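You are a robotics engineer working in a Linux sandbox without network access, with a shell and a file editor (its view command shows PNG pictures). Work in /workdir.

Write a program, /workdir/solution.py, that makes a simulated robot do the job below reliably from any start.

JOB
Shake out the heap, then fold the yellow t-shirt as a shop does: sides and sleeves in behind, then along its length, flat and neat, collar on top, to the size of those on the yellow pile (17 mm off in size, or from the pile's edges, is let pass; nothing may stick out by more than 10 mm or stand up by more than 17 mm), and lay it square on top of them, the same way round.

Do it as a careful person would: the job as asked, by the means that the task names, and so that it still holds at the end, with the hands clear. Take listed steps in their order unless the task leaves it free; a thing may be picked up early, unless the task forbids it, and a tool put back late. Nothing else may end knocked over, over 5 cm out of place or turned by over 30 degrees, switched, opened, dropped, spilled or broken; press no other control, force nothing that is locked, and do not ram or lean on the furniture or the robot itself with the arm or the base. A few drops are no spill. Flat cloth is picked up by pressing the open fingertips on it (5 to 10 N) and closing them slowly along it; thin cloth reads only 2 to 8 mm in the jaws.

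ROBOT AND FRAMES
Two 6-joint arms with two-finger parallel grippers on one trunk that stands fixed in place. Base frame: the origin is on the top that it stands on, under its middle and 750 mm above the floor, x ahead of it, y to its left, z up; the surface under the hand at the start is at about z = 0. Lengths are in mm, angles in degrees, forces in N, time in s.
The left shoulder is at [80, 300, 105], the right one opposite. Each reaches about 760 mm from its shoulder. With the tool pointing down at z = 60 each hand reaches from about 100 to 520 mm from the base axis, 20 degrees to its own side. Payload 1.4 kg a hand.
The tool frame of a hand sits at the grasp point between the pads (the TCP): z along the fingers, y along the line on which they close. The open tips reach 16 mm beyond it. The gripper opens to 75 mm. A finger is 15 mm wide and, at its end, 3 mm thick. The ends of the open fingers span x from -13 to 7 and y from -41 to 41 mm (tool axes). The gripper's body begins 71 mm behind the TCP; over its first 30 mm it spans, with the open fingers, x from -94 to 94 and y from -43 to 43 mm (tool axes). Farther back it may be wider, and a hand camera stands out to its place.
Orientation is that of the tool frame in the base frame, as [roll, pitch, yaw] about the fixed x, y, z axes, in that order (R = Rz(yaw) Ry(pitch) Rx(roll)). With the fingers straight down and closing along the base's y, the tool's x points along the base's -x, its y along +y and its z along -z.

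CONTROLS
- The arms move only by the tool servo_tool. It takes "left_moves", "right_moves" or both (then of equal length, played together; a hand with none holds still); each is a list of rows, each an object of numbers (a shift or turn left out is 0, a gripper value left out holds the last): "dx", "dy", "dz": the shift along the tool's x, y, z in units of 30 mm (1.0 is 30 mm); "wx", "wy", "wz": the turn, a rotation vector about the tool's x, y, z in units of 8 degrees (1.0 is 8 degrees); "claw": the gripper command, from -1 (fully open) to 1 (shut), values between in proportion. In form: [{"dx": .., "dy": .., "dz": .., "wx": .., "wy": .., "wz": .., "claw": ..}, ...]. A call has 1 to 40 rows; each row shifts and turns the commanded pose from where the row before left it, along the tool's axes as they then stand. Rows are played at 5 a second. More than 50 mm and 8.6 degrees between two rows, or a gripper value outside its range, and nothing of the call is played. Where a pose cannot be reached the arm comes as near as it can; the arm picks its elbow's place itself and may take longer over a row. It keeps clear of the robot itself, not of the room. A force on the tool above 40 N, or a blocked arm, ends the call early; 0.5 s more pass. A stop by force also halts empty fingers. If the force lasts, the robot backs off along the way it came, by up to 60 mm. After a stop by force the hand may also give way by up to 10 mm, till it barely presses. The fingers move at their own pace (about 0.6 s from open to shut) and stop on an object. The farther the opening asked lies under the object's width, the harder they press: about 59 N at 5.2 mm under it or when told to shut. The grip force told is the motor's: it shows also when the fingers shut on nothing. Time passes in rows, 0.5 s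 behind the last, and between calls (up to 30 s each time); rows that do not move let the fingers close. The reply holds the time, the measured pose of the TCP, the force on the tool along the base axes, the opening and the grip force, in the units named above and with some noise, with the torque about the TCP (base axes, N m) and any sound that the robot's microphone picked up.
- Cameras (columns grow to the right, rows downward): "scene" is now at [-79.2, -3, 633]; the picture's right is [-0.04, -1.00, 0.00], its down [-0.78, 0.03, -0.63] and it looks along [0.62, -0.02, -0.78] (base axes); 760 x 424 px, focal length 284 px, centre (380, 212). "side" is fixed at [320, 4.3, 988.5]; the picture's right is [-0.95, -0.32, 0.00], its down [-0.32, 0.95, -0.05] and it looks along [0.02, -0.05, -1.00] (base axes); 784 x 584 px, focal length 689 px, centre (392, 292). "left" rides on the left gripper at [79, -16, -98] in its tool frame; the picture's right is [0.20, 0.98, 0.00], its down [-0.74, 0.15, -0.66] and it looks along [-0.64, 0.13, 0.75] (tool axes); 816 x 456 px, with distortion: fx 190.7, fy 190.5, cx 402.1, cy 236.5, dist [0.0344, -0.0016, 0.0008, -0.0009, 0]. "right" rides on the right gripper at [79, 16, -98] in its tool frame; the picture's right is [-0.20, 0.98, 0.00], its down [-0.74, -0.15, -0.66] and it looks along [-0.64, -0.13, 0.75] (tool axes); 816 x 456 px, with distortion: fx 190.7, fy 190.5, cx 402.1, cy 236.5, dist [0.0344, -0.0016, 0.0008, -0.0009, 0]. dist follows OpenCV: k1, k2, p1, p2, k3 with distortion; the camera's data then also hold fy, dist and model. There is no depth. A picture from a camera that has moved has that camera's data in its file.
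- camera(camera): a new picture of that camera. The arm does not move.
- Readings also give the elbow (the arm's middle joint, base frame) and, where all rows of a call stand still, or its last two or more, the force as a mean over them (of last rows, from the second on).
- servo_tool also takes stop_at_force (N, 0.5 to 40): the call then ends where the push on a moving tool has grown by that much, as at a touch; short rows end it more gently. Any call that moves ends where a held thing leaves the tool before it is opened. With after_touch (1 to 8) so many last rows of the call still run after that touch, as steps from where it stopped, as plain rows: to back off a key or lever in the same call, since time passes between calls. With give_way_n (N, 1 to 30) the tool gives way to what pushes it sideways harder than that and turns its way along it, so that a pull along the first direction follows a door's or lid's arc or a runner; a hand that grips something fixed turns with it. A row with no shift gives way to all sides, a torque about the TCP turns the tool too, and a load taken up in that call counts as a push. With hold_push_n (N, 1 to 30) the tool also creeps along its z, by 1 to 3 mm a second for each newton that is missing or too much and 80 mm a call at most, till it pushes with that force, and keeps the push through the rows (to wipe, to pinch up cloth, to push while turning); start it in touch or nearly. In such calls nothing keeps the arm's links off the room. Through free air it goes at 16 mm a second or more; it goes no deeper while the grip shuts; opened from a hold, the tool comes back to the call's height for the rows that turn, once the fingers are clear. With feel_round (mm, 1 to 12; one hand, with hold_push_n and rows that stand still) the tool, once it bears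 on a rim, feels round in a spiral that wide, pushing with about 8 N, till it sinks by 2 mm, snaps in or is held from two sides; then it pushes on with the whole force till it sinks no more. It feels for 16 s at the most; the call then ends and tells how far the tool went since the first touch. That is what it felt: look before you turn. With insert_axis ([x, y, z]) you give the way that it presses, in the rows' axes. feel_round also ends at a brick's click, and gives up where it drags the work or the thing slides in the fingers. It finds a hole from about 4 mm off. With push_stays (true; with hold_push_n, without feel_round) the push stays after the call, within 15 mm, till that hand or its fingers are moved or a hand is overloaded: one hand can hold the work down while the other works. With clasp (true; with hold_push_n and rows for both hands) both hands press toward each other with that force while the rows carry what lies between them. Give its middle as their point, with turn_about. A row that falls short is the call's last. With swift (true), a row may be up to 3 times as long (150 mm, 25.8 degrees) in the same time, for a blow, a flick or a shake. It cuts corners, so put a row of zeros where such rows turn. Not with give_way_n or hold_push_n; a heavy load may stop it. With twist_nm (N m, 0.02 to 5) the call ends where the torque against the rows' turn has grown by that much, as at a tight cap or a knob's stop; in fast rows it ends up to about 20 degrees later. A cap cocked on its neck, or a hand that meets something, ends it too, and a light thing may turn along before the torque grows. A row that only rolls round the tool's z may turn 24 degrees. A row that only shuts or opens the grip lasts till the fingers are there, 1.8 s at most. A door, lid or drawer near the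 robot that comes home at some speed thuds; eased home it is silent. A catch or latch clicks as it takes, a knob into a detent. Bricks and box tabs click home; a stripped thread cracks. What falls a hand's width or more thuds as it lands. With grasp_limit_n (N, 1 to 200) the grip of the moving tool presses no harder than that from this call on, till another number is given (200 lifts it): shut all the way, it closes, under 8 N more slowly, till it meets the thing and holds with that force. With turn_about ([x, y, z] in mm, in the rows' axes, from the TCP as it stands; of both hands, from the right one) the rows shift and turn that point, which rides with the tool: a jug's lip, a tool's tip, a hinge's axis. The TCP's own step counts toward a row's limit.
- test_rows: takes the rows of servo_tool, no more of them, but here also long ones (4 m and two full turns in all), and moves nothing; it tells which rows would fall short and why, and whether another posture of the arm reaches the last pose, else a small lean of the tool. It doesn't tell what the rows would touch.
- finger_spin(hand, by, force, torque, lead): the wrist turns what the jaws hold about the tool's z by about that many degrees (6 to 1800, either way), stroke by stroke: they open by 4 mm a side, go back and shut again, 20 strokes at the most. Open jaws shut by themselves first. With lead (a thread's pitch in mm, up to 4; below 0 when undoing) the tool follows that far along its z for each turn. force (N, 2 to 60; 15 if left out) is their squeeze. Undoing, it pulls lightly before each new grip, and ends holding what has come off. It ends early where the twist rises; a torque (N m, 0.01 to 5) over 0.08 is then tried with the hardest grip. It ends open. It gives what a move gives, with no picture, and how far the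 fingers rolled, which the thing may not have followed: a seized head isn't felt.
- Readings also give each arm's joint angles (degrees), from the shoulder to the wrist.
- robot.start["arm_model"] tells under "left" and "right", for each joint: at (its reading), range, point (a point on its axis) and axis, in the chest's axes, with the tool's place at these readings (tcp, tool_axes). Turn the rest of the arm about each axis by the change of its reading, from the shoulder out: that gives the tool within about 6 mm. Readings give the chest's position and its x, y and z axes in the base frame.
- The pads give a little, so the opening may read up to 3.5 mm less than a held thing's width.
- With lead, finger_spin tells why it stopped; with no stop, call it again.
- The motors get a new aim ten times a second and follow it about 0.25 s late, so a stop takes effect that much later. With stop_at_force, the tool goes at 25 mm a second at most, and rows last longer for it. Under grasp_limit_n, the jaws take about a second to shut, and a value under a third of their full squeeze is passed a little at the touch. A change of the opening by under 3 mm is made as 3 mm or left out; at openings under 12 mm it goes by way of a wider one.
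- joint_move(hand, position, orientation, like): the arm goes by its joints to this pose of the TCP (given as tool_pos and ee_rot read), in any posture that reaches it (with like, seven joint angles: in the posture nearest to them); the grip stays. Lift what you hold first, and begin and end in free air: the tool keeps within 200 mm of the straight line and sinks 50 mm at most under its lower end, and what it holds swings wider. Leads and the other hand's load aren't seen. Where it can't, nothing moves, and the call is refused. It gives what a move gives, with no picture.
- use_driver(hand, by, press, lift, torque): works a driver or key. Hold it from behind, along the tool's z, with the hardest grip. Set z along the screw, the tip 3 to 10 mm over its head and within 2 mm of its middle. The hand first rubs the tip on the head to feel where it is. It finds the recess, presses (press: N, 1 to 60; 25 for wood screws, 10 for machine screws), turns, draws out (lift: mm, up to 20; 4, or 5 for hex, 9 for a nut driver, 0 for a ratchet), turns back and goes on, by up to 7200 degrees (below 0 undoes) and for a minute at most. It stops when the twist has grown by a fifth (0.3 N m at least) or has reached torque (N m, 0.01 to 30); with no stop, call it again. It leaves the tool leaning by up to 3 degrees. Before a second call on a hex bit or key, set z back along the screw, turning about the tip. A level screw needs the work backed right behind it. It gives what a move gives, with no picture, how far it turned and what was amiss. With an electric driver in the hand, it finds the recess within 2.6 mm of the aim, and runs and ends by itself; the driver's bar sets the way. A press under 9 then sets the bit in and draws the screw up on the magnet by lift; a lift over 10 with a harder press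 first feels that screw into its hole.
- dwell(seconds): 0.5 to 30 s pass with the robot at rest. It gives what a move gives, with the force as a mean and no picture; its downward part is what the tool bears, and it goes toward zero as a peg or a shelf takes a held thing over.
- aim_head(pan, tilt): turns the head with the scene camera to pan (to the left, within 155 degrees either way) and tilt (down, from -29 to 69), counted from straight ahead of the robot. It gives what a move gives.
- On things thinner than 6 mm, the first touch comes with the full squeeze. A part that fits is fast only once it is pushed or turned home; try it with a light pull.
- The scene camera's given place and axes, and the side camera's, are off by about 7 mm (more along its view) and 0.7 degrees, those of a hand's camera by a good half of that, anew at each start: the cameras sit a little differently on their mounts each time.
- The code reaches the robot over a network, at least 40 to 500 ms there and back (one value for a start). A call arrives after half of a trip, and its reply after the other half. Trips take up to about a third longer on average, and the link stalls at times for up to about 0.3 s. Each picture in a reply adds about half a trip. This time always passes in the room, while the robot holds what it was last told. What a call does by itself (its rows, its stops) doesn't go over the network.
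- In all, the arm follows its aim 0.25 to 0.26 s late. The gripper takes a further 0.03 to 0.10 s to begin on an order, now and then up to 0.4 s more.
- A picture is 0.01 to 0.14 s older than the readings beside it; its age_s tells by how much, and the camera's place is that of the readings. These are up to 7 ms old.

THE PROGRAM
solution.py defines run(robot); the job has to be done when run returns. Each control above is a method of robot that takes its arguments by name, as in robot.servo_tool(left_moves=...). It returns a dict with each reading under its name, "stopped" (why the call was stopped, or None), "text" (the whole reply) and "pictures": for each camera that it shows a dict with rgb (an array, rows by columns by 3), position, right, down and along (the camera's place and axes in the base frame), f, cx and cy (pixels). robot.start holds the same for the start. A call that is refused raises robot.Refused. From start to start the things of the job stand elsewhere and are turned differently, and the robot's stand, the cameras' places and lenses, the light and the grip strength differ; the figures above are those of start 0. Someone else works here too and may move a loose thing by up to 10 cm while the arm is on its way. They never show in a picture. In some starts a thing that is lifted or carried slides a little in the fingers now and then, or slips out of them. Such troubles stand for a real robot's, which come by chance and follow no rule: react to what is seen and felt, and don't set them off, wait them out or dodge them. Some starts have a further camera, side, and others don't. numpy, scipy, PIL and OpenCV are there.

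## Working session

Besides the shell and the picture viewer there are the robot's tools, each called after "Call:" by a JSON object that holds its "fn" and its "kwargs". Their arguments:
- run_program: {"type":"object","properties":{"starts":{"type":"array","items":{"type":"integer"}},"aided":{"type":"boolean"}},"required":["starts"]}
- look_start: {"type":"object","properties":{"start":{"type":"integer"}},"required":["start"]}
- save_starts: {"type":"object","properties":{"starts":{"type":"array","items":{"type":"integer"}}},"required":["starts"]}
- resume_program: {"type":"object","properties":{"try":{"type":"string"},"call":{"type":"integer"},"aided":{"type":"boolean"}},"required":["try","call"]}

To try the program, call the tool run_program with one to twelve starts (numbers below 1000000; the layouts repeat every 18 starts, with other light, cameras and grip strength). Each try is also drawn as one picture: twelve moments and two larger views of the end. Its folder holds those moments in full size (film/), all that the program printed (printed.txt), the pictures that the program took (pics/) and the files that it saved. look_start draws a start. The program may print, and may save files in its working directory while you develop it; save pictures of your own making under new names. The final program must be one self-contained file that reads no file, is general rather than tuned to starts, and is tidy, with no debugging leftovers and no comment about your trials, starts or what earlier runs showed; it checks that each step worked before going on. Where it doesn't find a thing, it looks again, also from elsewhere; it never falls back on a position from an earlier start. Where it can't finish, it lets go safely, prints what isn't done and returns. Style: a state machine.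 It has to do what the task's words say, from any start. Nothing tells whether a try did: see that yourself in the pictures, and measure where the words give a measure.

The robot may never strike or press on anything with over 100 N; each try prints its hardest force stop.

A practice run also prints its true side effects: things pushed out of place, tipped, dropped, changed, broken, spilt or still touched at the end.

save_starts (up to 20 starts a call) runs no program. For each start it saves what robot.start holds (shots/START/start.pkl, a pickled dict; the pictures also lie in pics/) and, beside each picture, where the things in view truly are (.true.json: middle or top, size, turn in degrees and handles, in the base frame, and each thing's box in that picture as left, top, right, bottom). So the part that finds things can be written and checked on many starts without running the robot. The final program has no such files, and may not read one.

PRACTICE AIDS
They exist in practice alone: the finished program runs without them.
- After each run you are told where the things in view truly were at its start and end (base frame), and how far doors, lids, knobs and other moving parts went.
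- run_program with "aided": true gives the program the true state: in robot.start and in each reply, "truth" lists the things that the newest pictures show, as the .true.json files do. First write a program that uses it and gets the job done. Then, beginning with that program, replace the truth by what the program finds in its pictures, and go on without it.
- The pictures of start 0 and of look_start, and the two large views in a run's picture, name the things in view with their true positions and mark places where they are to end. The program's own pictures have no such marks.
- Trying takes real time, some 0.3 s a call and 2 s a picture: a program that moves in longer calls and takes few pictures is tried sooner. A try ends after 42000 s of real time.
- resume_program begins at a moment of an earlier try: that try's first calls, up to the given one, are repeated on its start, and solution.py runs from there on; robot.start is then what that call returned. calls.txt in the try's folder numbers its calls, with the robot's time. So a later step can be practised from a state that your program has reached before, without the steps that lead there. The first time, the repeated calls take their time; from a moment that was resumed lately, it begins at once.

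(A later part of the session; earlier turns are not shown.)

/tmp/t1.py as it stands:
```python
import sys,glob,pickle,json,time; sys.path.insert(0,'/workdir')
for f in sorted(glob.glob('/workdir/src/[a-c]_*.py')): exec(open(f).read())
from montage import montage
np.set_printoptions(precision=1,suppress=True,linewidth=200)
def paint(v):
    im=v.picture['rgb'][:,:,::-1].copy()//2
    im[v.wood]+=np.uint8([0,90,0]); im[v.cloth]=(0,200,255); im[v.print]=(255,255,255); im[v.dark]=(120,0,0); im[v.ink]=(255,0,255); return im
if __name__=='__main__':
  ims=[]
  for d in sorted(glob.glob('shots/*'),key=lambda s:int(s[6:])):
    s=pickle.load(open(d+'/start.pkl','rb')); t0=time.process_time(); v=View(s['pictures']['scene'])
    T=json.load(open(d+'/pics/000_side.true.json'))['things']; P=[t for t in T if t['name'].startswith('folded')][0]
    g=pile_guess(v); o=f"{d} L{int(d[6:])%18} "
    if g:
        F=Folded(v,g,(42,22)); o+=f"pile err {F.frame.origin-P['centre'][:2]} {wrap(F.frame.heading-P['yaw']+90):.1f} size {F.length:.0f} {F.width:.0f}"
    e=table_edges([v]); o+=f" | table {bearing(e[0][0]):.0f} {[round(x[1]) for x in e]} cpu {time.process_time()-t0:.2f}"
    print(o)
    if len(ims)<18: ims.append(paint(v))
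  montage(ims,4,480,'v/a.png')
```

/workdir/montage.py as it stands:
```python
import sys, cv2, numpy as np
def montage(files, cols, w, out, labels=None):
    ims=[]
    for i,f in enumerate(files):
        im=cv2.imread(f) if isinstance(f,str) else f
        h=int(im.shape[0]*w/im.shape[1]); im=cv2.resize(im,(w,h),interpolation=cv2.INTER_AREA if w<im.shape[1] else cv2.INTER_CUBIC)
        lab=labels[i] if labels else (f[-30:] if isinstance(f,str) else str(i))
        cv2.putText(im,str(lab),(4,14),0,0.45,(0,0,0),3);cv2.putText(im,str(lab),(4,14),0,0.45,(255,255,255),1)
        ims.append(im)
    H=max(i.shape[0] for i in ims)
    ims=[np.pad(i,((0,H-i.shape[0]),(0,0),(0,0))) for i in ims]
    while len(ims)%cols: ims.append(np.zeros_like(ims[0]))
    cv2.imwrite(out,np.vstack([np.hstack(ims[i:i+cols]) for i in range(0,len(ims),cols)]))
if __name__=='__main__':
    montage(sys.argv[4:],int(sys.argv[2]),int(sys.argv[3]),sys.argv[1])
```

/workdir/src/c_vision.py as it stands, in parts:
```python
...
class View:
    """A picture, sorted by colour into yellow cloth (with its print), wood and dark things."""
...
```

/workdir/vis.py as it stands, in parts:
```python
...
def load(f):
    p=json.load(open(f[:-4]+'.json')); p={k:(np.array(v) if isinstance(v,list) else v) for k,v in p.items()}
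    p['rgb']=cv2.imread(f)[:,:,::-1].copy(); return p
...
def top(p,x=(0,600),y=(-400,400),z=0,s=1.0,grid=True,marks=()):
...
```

Call:
{"fn": "run_program", "kwargs": {"starts": [0,3,5,7,10,11,14,15,17], "aided": true}}

```text
start 0: the program ran to its end; ended at 50 s after 36 calls; force stops 0; side effects: none; picture: runs/024_start0/film.png
truly, at the start (base frame, mm): yellow t-shirt middle [381.0, 74.0, 33.0], its own corners (two of the hem, then the upper outer ends) [[393.0, 96.0, 1.0], [394.0, 44.0, 2.0], [430.0, -3.0, 1.0], [323.0, 112.0, 1.0]], the middle of its top edge [388.0, 49.0, 69.0], 18% lying open; folded yellow t-shirt middle [365.0, -352.0, 35.0], turned 111.0 degrees; folded yellow t-shirt middle [362.0, -348.0, 14.0], turned 109.0 degrees; stock tray middle [364.0, -349.0, 11.0], turned 110.0 degrees
truly, at the end (base frame, mm): yellow t-shirt middle [381.0, 74.0, 33.0], its own corners (two of the hem, then the upper outer ends) [[393.0, 96.0, 1.0], [394.0, 44.0, 2.0], [430.0, -3.0, 1.0], [323.0, 112.0, 1.0]], the middle of its top edge [388.0, 49.0, 69.0], 18% lying open; folded yellow t-shirt middle [364.0, -345.0, 35.0], turned 109.0 degrees; folded yellow t-shirt middle [360.0, -342.0, 14.0], turned 107.0 degrees; stock tray middle [362.0, -341.0, 11.0], turned 108.0 degrees

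start 3: the program ran to its end; ended at 17 s after 14 calls; force stops 0; side effects: none; picture: runs/024_start3/film.png
truly, at the start (base frame, mm): yellow t-shirt middle [360.0, 333.0, 33.0], its own corners (two of the hem, then the upper outer ends) [[378.0, 351.0, 1.0], [363.0, 301.0, 2.0], [384.0, 245.0, 1.0], [317.0, 387.0, 1.0]], the middle of its top edge [359.0, 307.0, 69.0], 18% lying open; folded yellow t-shirt middle [322.0, 1.0, 35.0], turned 86.0 degrees; folded yellow t-shirt middle [322.0, 10.0, 14.0], turned 84.0 degrees; stock tray middle [323.0, 4.0, 11.0], turned 85.0 degrees
truly, at the end (base frame, mm): yellow t-shirt middle [360.0, 333.0, 33.0], its own corners (two of the hem, then the upper outer ends) [[378.0, 351.0, 1.0], [363.0, 301.0, 2.0], [384.0, 245.0, 1.0], [317.0, 387.0, 1.0]], the middle of its top edge [359.0, 307.0, 69.0], 18% lying open; folded yellow t-shirt middle [320.0, 1.0, 35.0], turned 87.0 degrees; folded yellow t-shirt middle [319.0, 8.0, 14.0], turned 85.0 degrees; stock tray middle [320.0, 6.0, 11.0], turned 86.0 degrees

start 5: the program ran to its end; ended at 47 s after 36 calls; force stops 0; side effects: none; picture: runs/024_start5/film.png
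truly, at the start (base frame, mm): yellow t-shirt middle [311.0, 181.0, 33.0], its own corners (two of the hem, then the upper outer ends) [[332.0, 194.0, 1.0], [306.0, 149.0, 2.0], [314.0, 90.0, 1.0], [281.0, 243.0, 1.0]], the middle of its top edge [304.0, 155.0, 69.0], 18% lying open; folded yellow t-shirt middle [294.0, -223.0, 35.0], turned 99.0 degrees; folded yellow t-shirt middle [290.0, -223.0, 14.0], turned 98.0 degrees; stock tray middle [293.0, -220.0, 11.0], turned 99.0 degrees
truly, at the end (base frame, mm): yellow t-shirt middle [311.0, 181.0, 33.0], its own corners (two of the hem, then the upper outer ends) [[332.0, 194.0, 1.0], [306.0, 149.0, 2.0], [314.0, 90.0, 1.0], [281.0, 243.0, 1.0]], the middle of its top edge [304.0, 155.0, 69.0], 18% lying open; folded yellow t-shirt middle [295.0, -230.0, 35.0], turned 105.0 degrees; folded yellow t-shirt middle [292.0, -230.0, 14.0], turned 104.0 degrees; stock tray middle [294.0, -223.0, 11.0], turned 104.0 degrees

start 7: the program ran to its end; ended at 51 s after 36 calls; force stops 0; side effects: none; picture: runs/024_start7/film.png
truly, at the start (base frame, mm): yellow t-shirt middle [318.0, -63.0, 33.0], its own corners (two of the hem, then the upper outer ends) [[333.0, -43.0, 1.0], [326.0, -94.0, 2.0], [356.0, -146.0, 1.0], [266.0, -17.0, 1.0]], the middle of its top edge [322.0, -90.0, 69.0], 18% lying open; folded yellow t-shirt middle [293.0, -483.0, 35.0], turned 95.0 degrees; folded yellow t-shirt middle [289.0, -481.0, 14.0], turned 94.0 degrees; stock tray middle [293.0, -480.0, 11.0], turned 94.0 degrees
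truly, at the end (base frame, mm): yellow t-shirt middle [318.0, -63.0, 33.0], its own corners (two of the hem, then the upper outer ends) [[333.0, -43.0, 1.0], [326.0, -94.0, 2.0], [356.0, -146.0, 1.0], [266.0, -17.0, 1.0]], the middle of its top edge [322.0, -90.0, 69.0], 18% lying open; folded yellow t-shirt middle [299.0, -485.0, 35.0], turned 96.0 degrees; folded yellow t-shirt middle [295.0, -484.0, 14.0], turned 95.0 degrees; stock tray middle [298.0, -479.0, 11.0], turned 96.0 degrees

start 10: the program ran to its end; ended at 62 s after 36 calls; force stops 0; side effects: none; picture: runs/024_start10/film.png
truly, at the start (base frame, mm): yellow t-shirt middle [346.0, 422.0, 33.0], its own corners (two of the hem, then the upper outer ends) [[352.0, 446.0, 1.0], [364.0, 396.0, 2.0], [410.0, 357.0, 1.0], [282.0, 447.0, 1.0]], the middle of its top edge [358.0, 399.0, 69.0], 18% lying open; folded yellow t-shirt middle [351.0, -31.0, 35.0], turned 71.0 degrees; folded yellow t-shirt middle [353.0, -27.0, 14.0], turned 69.0 degrees; stock tray middle [352.0, -28.0, 11.0], turned 70.0 degrees
truly, at the end (base frame, mm): yellow t-shirt middle [346.0, 422.0, 33.0], its own corners (two of the hem, then the upper outer ends) [[352.0, 446.0, 1.0], [364.0, 396.0, 2.0], [410.0, 357.0, 1.0], [282.0, 447.0, 1.0]], the middle of its top edge [358.0, 399.0, 69.0], 18% lying open; folded yellow t-shirt middle [339.0, -46.0, 35.0], turned 76.0 degrees; folded yellow t-shirt middle [341.0, -38.0, 14.0], turned 74.0 degrees; stock tray middle [342.0, -41.0, 11.0], turned 74.0 degrees

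start 11: the program ran to its end; ended at 30 s after 22 calls; force stops 0; side effects: rs tray was pushed out of place; picture: runs/024_start11/film.png
truly, at the start (base frame, mm): yellow t-shirt middle [364.0, 56.0, 33.0], its own corners (two of the hem, then the upper outer ends) [[382.0, 74.0, 1.0], [367.0, 24.0, 2.0], [389.0, -32.0, 1.0], [320.0, 110.0, 1.0]], the middle of its top edge [364.0, 30.0, 69.0], 18% lying open; folded yellow t-shirt middle [317.0, -203.0, 35.0], turned 65.0 degrees; folded yellow t-shirt middle [320.0, -203.0, 14.0], turned 64.0 degrees; stock tray middle [318.0, -201.0, 11.0], turned 65.0 degrees
truly, at the end (base frame, mm): yellow t-shirt middle [364.0, 56.0, 33.0], its own corners (two of the hem, then the upper outer ends) [[382.0, 74.0, 1.0], [367.0, 24.0, 2.0], [389.0, -32.0, 1.0], [320.0, 110.0, 1.0]], the middle of its top edge [364.0, 30.0, 69.0], 18% lying open; folded yellow t-shirt middle [313.0, -389.0, 35.0], turned 90.0 degrees; folded yellow t-shirt middle [312.0, -383.0, 14.0], turned 89.0 degrees; stock tray middle [313.0, -386.0, 11.0], turned 90.0 degrees

start 14: the program ran to its end; ended at 58 s after 36 calls; force stops 0; side effects: none; picture: runs/024_start14/film.png
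truly, at the start (base frame, mm): yellow t-shirt middle [216.0, 92.0, 33.0], its own corners (two of the hem, then the upper outer ends) [[210.0, 117.0, 1.0], [246.0, 79.0, 2.0], [305.0, 69.0, 1.0], [148.0, 82.0, 1.0]], the middle of its top edge [239.0, 78.0, 69.0], 18% lying open; folded yellow t-shirt middle [516.0, -195.0, 35.0], turned 126.0 degrees; folded yellow t-shirt middle [508.0, -186.0, 14.0], turned 125.0 degrees; stock tray middle [514.0, -193.0, 11.0], turned 126.0 degrees
truly, at the end (base frame, mm): yellow t-shirt middle [216.0, 92.0, 33.0], its own corners (two of the hem, then the upper outer ends) [[210.0, 117.0, 1.0], [246.0, 79.0, 2.0], [305.0, 69.0, 1.0], [148.0, 82.0, 1.0]], the middle of its top edge [239.0, 78.0, 69.0], 18% lying open; folded yellow t-shirt middle [506.0, -195.0, 35.0], turned 130.0 degrees

start 15: the program ran to its end; ended at 47 s after 36 calls; force stops 0; side effects: none; picture: runs/024_start15/film.png
truly, at the start (base frame, mm): yellow t-shirt middle [335.0, 71.0, 33.0], its own corners (two of the hem, then the upper outer ends) [[356.0, 85.0, 1.0], [331.0, 39.0, 2.0], [340.0, -20.0, 1.0], [303.0, 132.0, 1.0]], the middle of its top edge [328.0, 45.0, 69.0], 18% lying open; folded yellow t-shirt middle [286.0, -261.0, 35.0], turned 74.0 degrees; folded yellow t-shirt middle [287.0, -254.0, 14.0], turned 72.0 degrees; stock tray middle [286.0, -258.0, 11.0], turned 73.0 degrees
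truly, at the end (base frame, mm): yellow t-shirt middle [335.0, 71.0, 33.0], its own corners (two of the hem, then the upper outer ends) [[356.0, 85.0, 1.0], [331.0, 39.0, 2.0], [340.0, -20.0, 1.0], [303.0, 132.0, 1.0]], the middle of its top edge [328.0, 45.0, 69.0], 18% lying open; folded yellow t-shirt middle [284.0, -259.0, 35.0], turned 76.0 degrees; folded yellow t-shirt middle [286.0, -250.0, 14.0], turned 75.0 degrees; stock tray middle [285.0, -256.0, 11.0], turned 76.0 degrees

start 17: the program ran to its end; ended at 52 s after 36 calls; force stops 0; side effects: none; picture: runs/024_start17/film.png
truly, at the start (base frame, mm): yellow t-shirt middle [327.0, 85.0, 33.0], its own corners (two of the hem, then the upper outer ends) [[347.0, 100.0, 1.0], [326.0, 52.0, 2.0], [338.0, -6.0, 1.0], [292.0, 144.0, 1.0]], the middle of its top edge [323.0, 59.0, 69.0], 18% lying open; folded yellow t-shirt middle [299.0, -328.0, 35.0], turned 115.0 degrees; folded yellow t-shirt middle [296.0, -321.0, 14.0], turned 113.0 degrees; stock tray middle [298.0, -325.0, 11.0], turned 114.0 degrees
truly, at the end (base frame, mm): yellow t-shirt middle [327.0, 85.0, 33.0], its own corners (two of the hem, then the upper outer ends) [[347.0, 100.0, 1.0], [326.0, 52.0, 2.0], [338.0, -6.0, 1.0], [292.0, 144.0, 1.0]], the middle of its top edge [323.0, 59.0, 69.0], 18% lying open; folded yellow t-shirt middle [312.0, -327.0, 35.0], turned 114.0 degrees; folded yellow t-shirt middle [309.0, -320.0, 14.0], turned 112.0 degrees; stock tray middle [309.0, -321.0, 11.0], turned 113.0 degrees
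```

```bash
cd /workdir && for d in runs/024_*; do echo $d; grep -A8 '^= CRASH' $d/log.txt; grep '^=' $d/log.txt; done; cat runs/024_start11/log.txt
```

```text
runs/024_start0
= home tray [364.0, -349.0] 20.0 pile [365.0, -352.0] 21.0 tilt 0 | seen [368, -352] 20.0 size 214 185
= park tray [318.0, -386.0] 0.0 pile [318.0, -390.0] 1.0 tilt 0 | seen [322, -392] 2.6 size 214 183
= place tray [391.0, -228.0] -2.0 pile [391.0, -231.0] -1.0 tilt 0 | seen [393, -231] 1.3 size 217 179
= back tray [362.0, -341.0] 18.0 pile [364.0, -345.0] 19.0 tilt 0 | seen [368, -345] 17.2 size 214 185
runs/024_start10
= home tray [352.0, -28.0] -20.0 pile [351.0, -31.0] -19.0 tilt 0 | seen [349, -26] -17.5 size 212 169
= park tray [312.0, -368.0] 2.0 pile [312.0, -373.0] 3.0 tilt 0 | seen [312, -367] 3.6 size 210 176
= place tray [382.0, -237.0] 2.0 pile [382.0, -242.0] 4.0 tilt 0 | seen [381, -235] 5.2 size 210 175
= back tray [342.0, -41.0] -16.0 pile [339.0, -46.0] -14.0 tilt 0 | seen [337, -40] -13.1 size 212 169
runs/024_start11
= home tray [318.0, -201.0] -25.0 pile [317.0, -203.0] -25.0 tilt 0 | seen [313, -199] -23.0 size 212 168
= park tray [313.0, -386.0] 0.0 pile [313.0, -389.0] 0.0 tilt 0 | seen [311, -384] 4.6 size 217 179
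= TROUBLE a finger came down on the tray's rim
runs/024_start14
= park tray [335.0, -399.0] 0.0 pile [333.0, -406.0] 3.0 tilt 0 | seen [320, -395] 3.4 size 207 177
= place tray [404.0, -236.0] -1.0 pile [402.0, -242.0] 1.0 tilt 0 | seen [387, -237] 2.9 size 208 173
runs/024_start15
= home tray [286.0, -258.0] -17.0 pile [286.0, -261.0] -16.0 tilt 0 | seen [277, -252] -14.3 size 216 174
= park tray [315.0, -394.0] -1.0 pile [315.0, -397.0] 0.0 tilt 0 | seen [309, -389] 1.8 size 215 183
= place tray [397.0, -240.0] 0.0 pile [397.0, -243.0] 1.0 tilt 0 | seen [387, -237] 3.9 size 217 180
= back tray [285.0, -256.0] -14.0 pile [284.0, -259.0] -14.0 tilt 0 | seen [276, -250] -12.2 size 215 175
runs/024_start17
= home tray [298.0, -325.0] 24.0 pile [299.0, -328.0] 25.0 tilt 0 | seen [296, -330] 25.3 size 214 184
= park tray [313.0, -385.0] -1.0 pile [313.0, -388.0] 0.0 tilt 0 | seen [309, -389] 0.4 size 214 182
= place tray [397.0, -232.0] -2.0 pile [397.0, -237.0] -1.0 tilt 0 | seen [393, -240] -0.4 size 215 178
= back tray [309.0, -321.0] 23.0 pile [312.0, -327.0] 24.0 tilt 0 | seen [310, -327] 24.0 size 214 183
runs/024_start3
= home tray [323.0, 4.0] -5.0 pile [322.0, 1.0] -4.0 tilt 0 | seen [326, 19] -2.5 size 216 172
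= TROUBLE no clear way for the arm
runs/024_start5
= home tray [293.0, -220.0] 9.0 pile [294.0, -223.0] 9.0 tilt 0 | seen [286, -219] 12.1 size 211 176
= park tray [306.0, -391.0] 2.0 pile [306.0, -394.0] 3.0 tilt 0 | seen [298, -387] 4.8 size 209 179
= place tray [393.0, -236.0] 3.0 pile [392.0, -243.0] 4.0 tilt 0 | seen [381, -239] 6.8 size 211 175
= back tray [294.0, -223.0] 14.0 pile [295.0, -230.0] 15.0 tilt 0 | seen [287, -226] 14.4 size 210 179
runs/024_start7
= home tray [293.0, -480.0] 4.0 pile [293.0, -483.0] 5.0 tilt 0 | seen [275, -473] 4.8 size 211 182
= park tray [330.0, -410.0] 0.0 pile [330.0, -414.0] 1.0 tilt 0 | seen [311, -403] 2.2 size 212 180
= place tray [409.0, -350.0] 1.0 pile [410.0, -354.0] 1.0 tilt 0 | seen [388, -347] 2.9 size 212 179
= back tray [298.0, -479.0] 6.0 pile [299.0, -485.0] 6.0 tilt 0 | seen [282, -469] 6.6 size 211 180
 #1 [1s t=1.8] aim_head  
 #2 [2s t=] camera scene  [[382,74,1],[367,24,2],[389,-32,1],[320,110,1]] n[364,30,69] open 0.18 top 106.0
 #3 [3s t=3.5] aim_head  
 #4 [3s t=] camera scene  [[382,74,1],[367,24,2],[389,-32,1],[320,110,1]] n[364,30,69] open 0.18 top 106.0
 #5 [4s t=5.2] aim_head  
 #6 [5s t=] camera scene  [[382,74,1],[367,24,2],[389,-32,1],[320,110,1]] n[364,30,69] open 0.18 top 106.0
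 #7 [7s t=7.8]    | l8 [331,319,230] e[1,-1,0] a[30,2,4] F[1,0,0] g74.9/0 | r8 [273,-320,399] e[3,0,-1] a[57,-5,-5] F[0,-1,-4] g74.9/0
 #8 [8s t=9.0] aim_head  
 #9 [9s t=] camera scene  [[382,74,1],[367,24,2],[389,-32,1],[320,110,1]] n[364,30,69] open 0.18 top 106.0
= home tray [318.0, -201.0] -25.0 pile [317.0, -203.0] -25.0 tilt 0 | seen [313, -199] -23.0 size 212 168
 #10 [10s t=11.8]    | r10 [268,-313,71] e[2,-3,5] a[6,15,-23] F[2,-2,1] g22.0/0
 #11 [11s t=] camera right 
 #12 [12s t=13.3]    | r4 [264,-314,27] e[0,-1,2] a[6,15,-23] F[0,0,1] g22.0/0
 #13 [13s t=14.4]    | r2 [266,-310,27] e[0,0,2] a[6,15,-23] F[1,-1,5] g5.2/49
 #14 [17s t=17.4]    | r12 [305,-513,26] e[-2,-3,0] a[0,16,0] F[-4,4,-1] g5.6/28
 #15 [19s t=19.4]    | r7 [308,-531,150] e[0,-1,0] a[25,16,0] F[1,-1,1] g15.7/0
 #16 [20s t=21.6]    | l8 [331,320,230] e[1,0,0] a[30,2,4] F[1,0,0] g74.9/0 | r8 [271,-323,396] e[1,-3,-4] a[57,-5,-5] F[0,-2,-6] g15.7/0
 #17 [21s t=22.8] aim_head  
 #18 [21s t=] camera scene  [[382,74,1],[367,24,2],[389,-32,1],[320,110,1]] n[364,30,69] open 0.18 top 106.0
= park tray [313.0, -386.0] 0.0 pile [313.0, -389.0] 0.0 tilt 0 | seen [311, -384] 4.6 size 217 179
 #19 [23s t=25.5]    | r10 [321,-508,66] e[0,-3,0] a[1,16,5] F[1,0,1] g21.7/0
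 #20 [24s t=] camera right 
 #21 [25s t=27.0]    | r4 [324,-526,34] e[2,-2,9] a[4,16,5] F[2,-3,6] g21.7/0
= TROUBLE a finger came down on the tray's rim
 #22 [27s t=29.9]    | l9 [329,321,229] e[-1,1,-1] a[35,3,4] F[0,0,2] g30.4/0 | r9 [331,-320,228] e[1,0,-2] a[35,-3,-4] F[-1,-1,-1] g29.7/0
```

```bash
cd /workdir && cat > /tmp/t2.py <<'E'
exec(open('/tmp/t1.py').read().split("if __name__")[0])
from vis import load
ims=[]
for f in ['runs/024_start11/pics/011_right.png','runs/024_start11/pics/020_right.png','runs/024_start10/pics/020_right.png','runs/024_start14/pics/020_right.png']:
    p=load(f); v=View(p); ims+= [p['rgb'][:,:,::-1].copy(),paint(v)]
montage(ims,4,480,'v/a.png')
E
python /tmp/t2.py
```

```text
Traceback (most recent call last):
  File "/tmp/t2.py", line 5, in <module>
    p=load(f); v=View(p); ims+= [p['rgb'][:,:,::-1].copy(),paint(v)]
  File "/workdir/vis.py", line 3, in load
    p=json.load(open(f[:-4]+'.json')); p={k:(np.array(v) if isinstance(v,list) else v) for k,v in p.items()}
                ~~~~^^^^^^^^^^^^^^^^
FileNotFoundError: [Errno 2] No such file or directory: 'runs/024_start11/pics/020_right.json'
```

View /workdir/v/a.png

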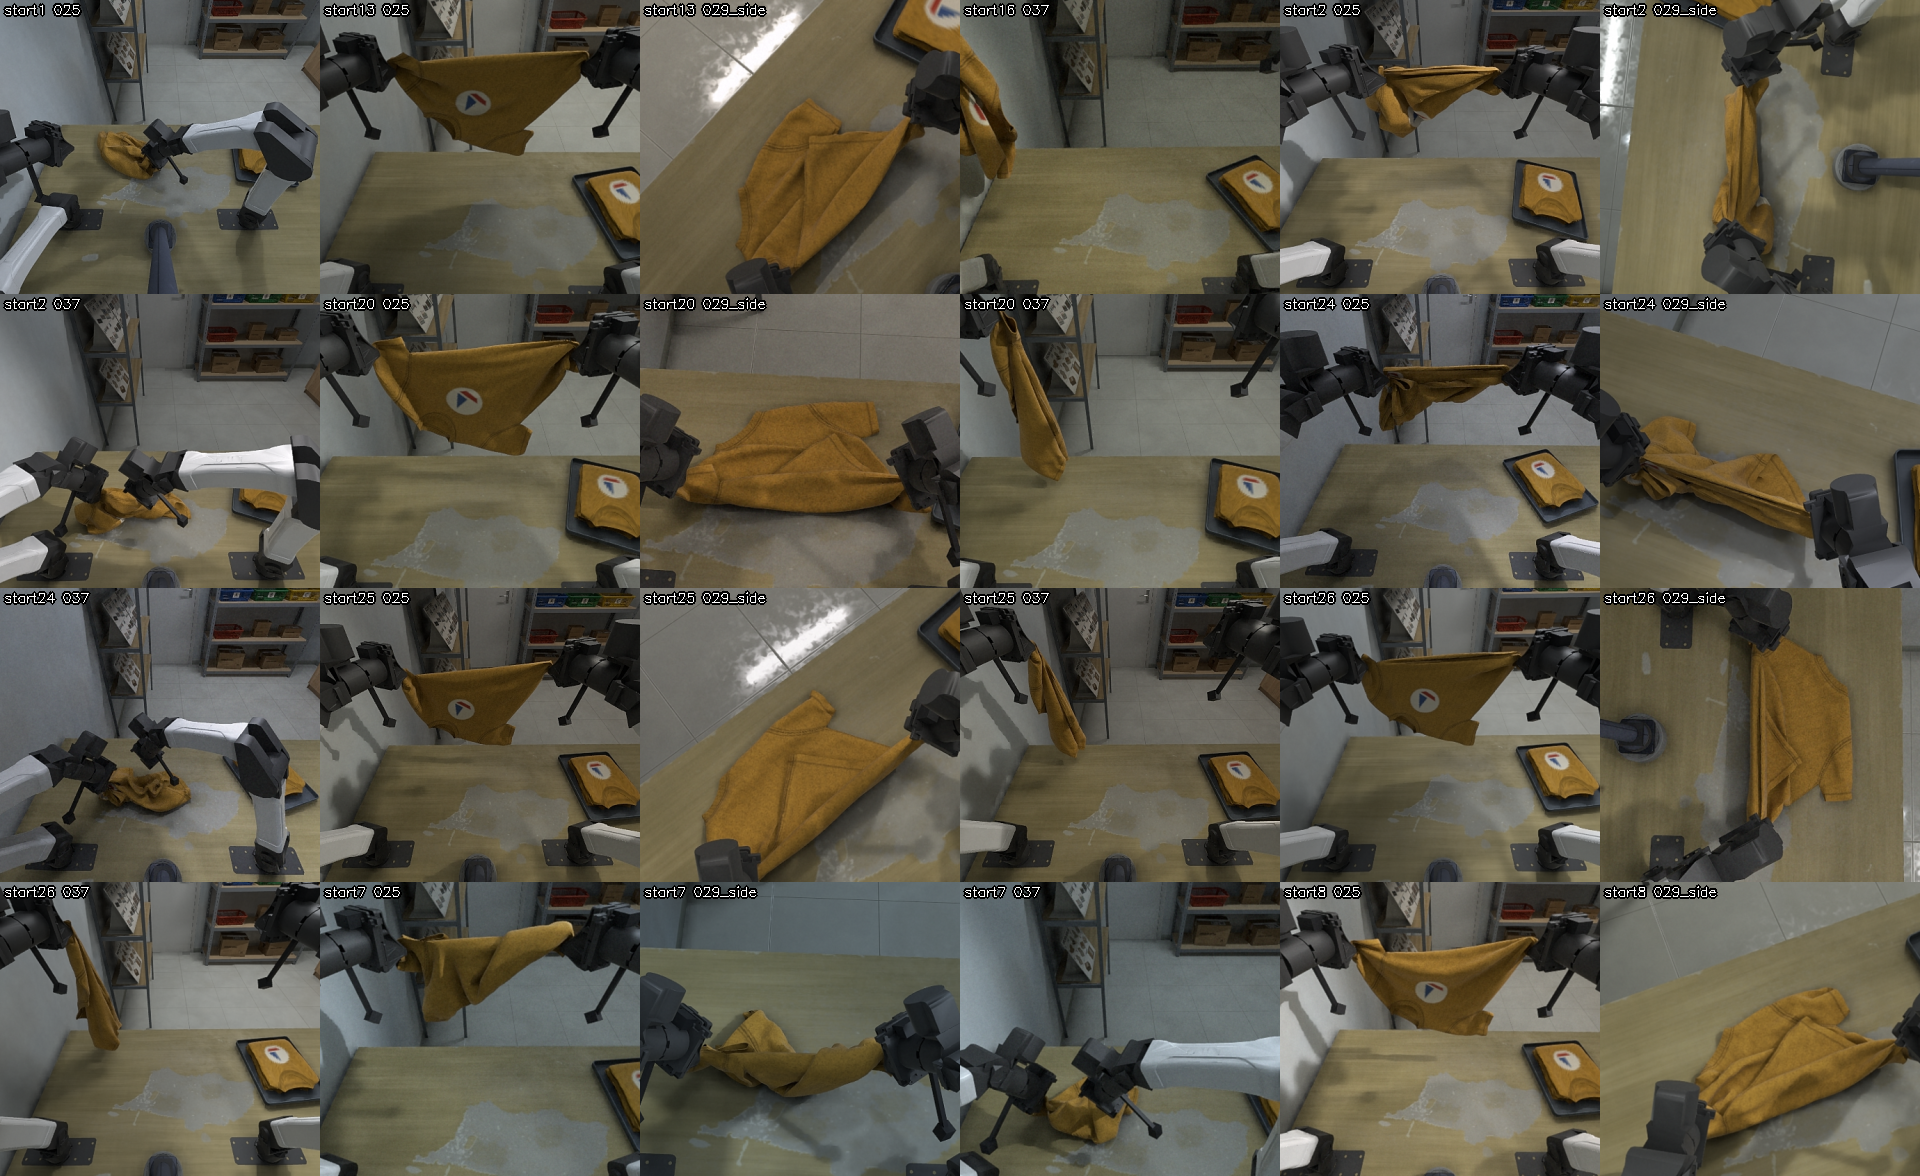

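```bash
cd /workdir && cat > /tmp/t2.py <<'E'
exec(open('/tmp/t1.py').read().split("if __name__")[0])
from vis import load
ims=[]
for f in sorted(glob.glob('runs/024_start11/pics/*_right.png'))[1:]+sorted(glob.glob('runs/024_start10/pics/*_right.png'))[1:3]:
    p=load(f); v=View(p); ims+= [p['rgb'][:,:,::-1].copy(),paint(v)]
montage(ims,4,450,'v/a.png')
E
rm v/a.png; python /tmp/t2.py
```

```text
(no output)
```

View /workdir/v/a.png

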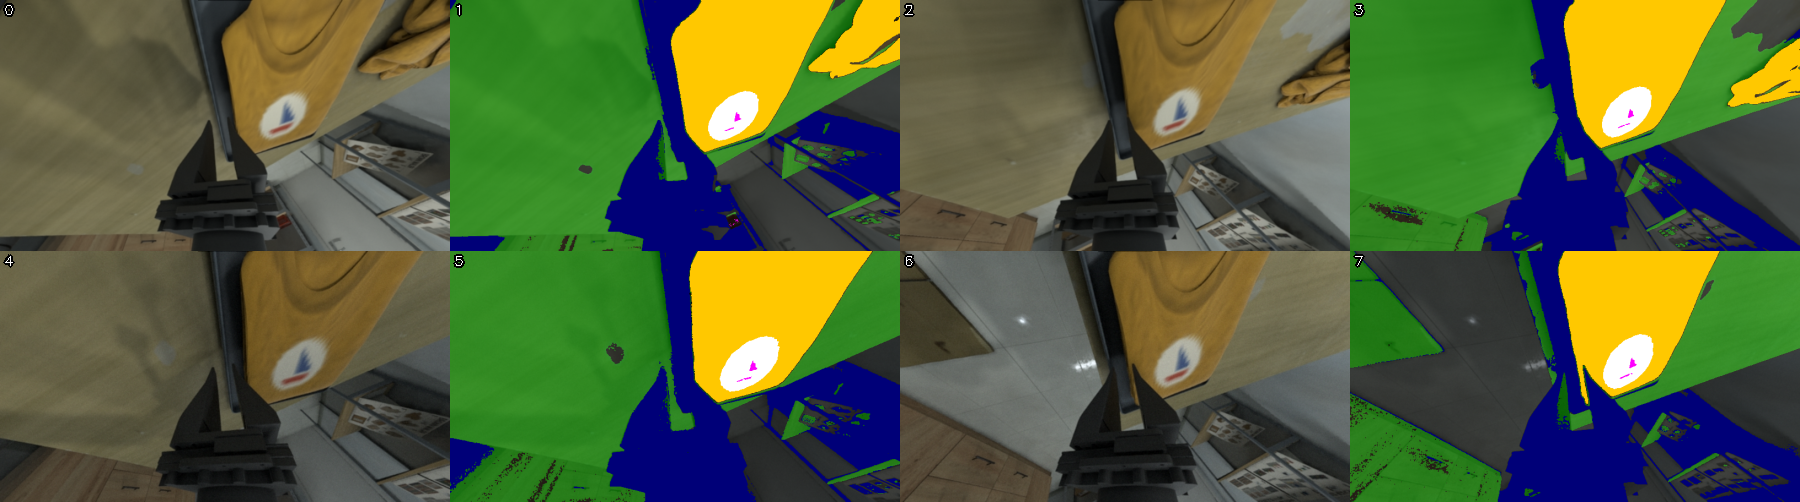

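```bash
cd /workdir && cat > /tmp/t5.py <<'E'
exec(open('/tmp/t1.py').read().split("if __name__")[0])
from vis import load,top
ims=[]
for f in [f'runs/005_start{n}/pics/028_scene.png' for n in (13,20,25,26,8)]+sorted(glob.glob('runs/012_start26/pics/*scene.png'))[-1:]+sorted(glob.glob('runs/014_start26/pics/*scene.png'))[-1:]+sorted(glob.glob('runs/017_start26/pics/*scene.png'))[-1:]:
    ims.append(top(load(f),(50,600),(-300,300),4,1.4))
montage(ims,4,430,'v/a.png')
E
rm v/a.png; python /tmp/t5.py
```

```text
(no output)
```

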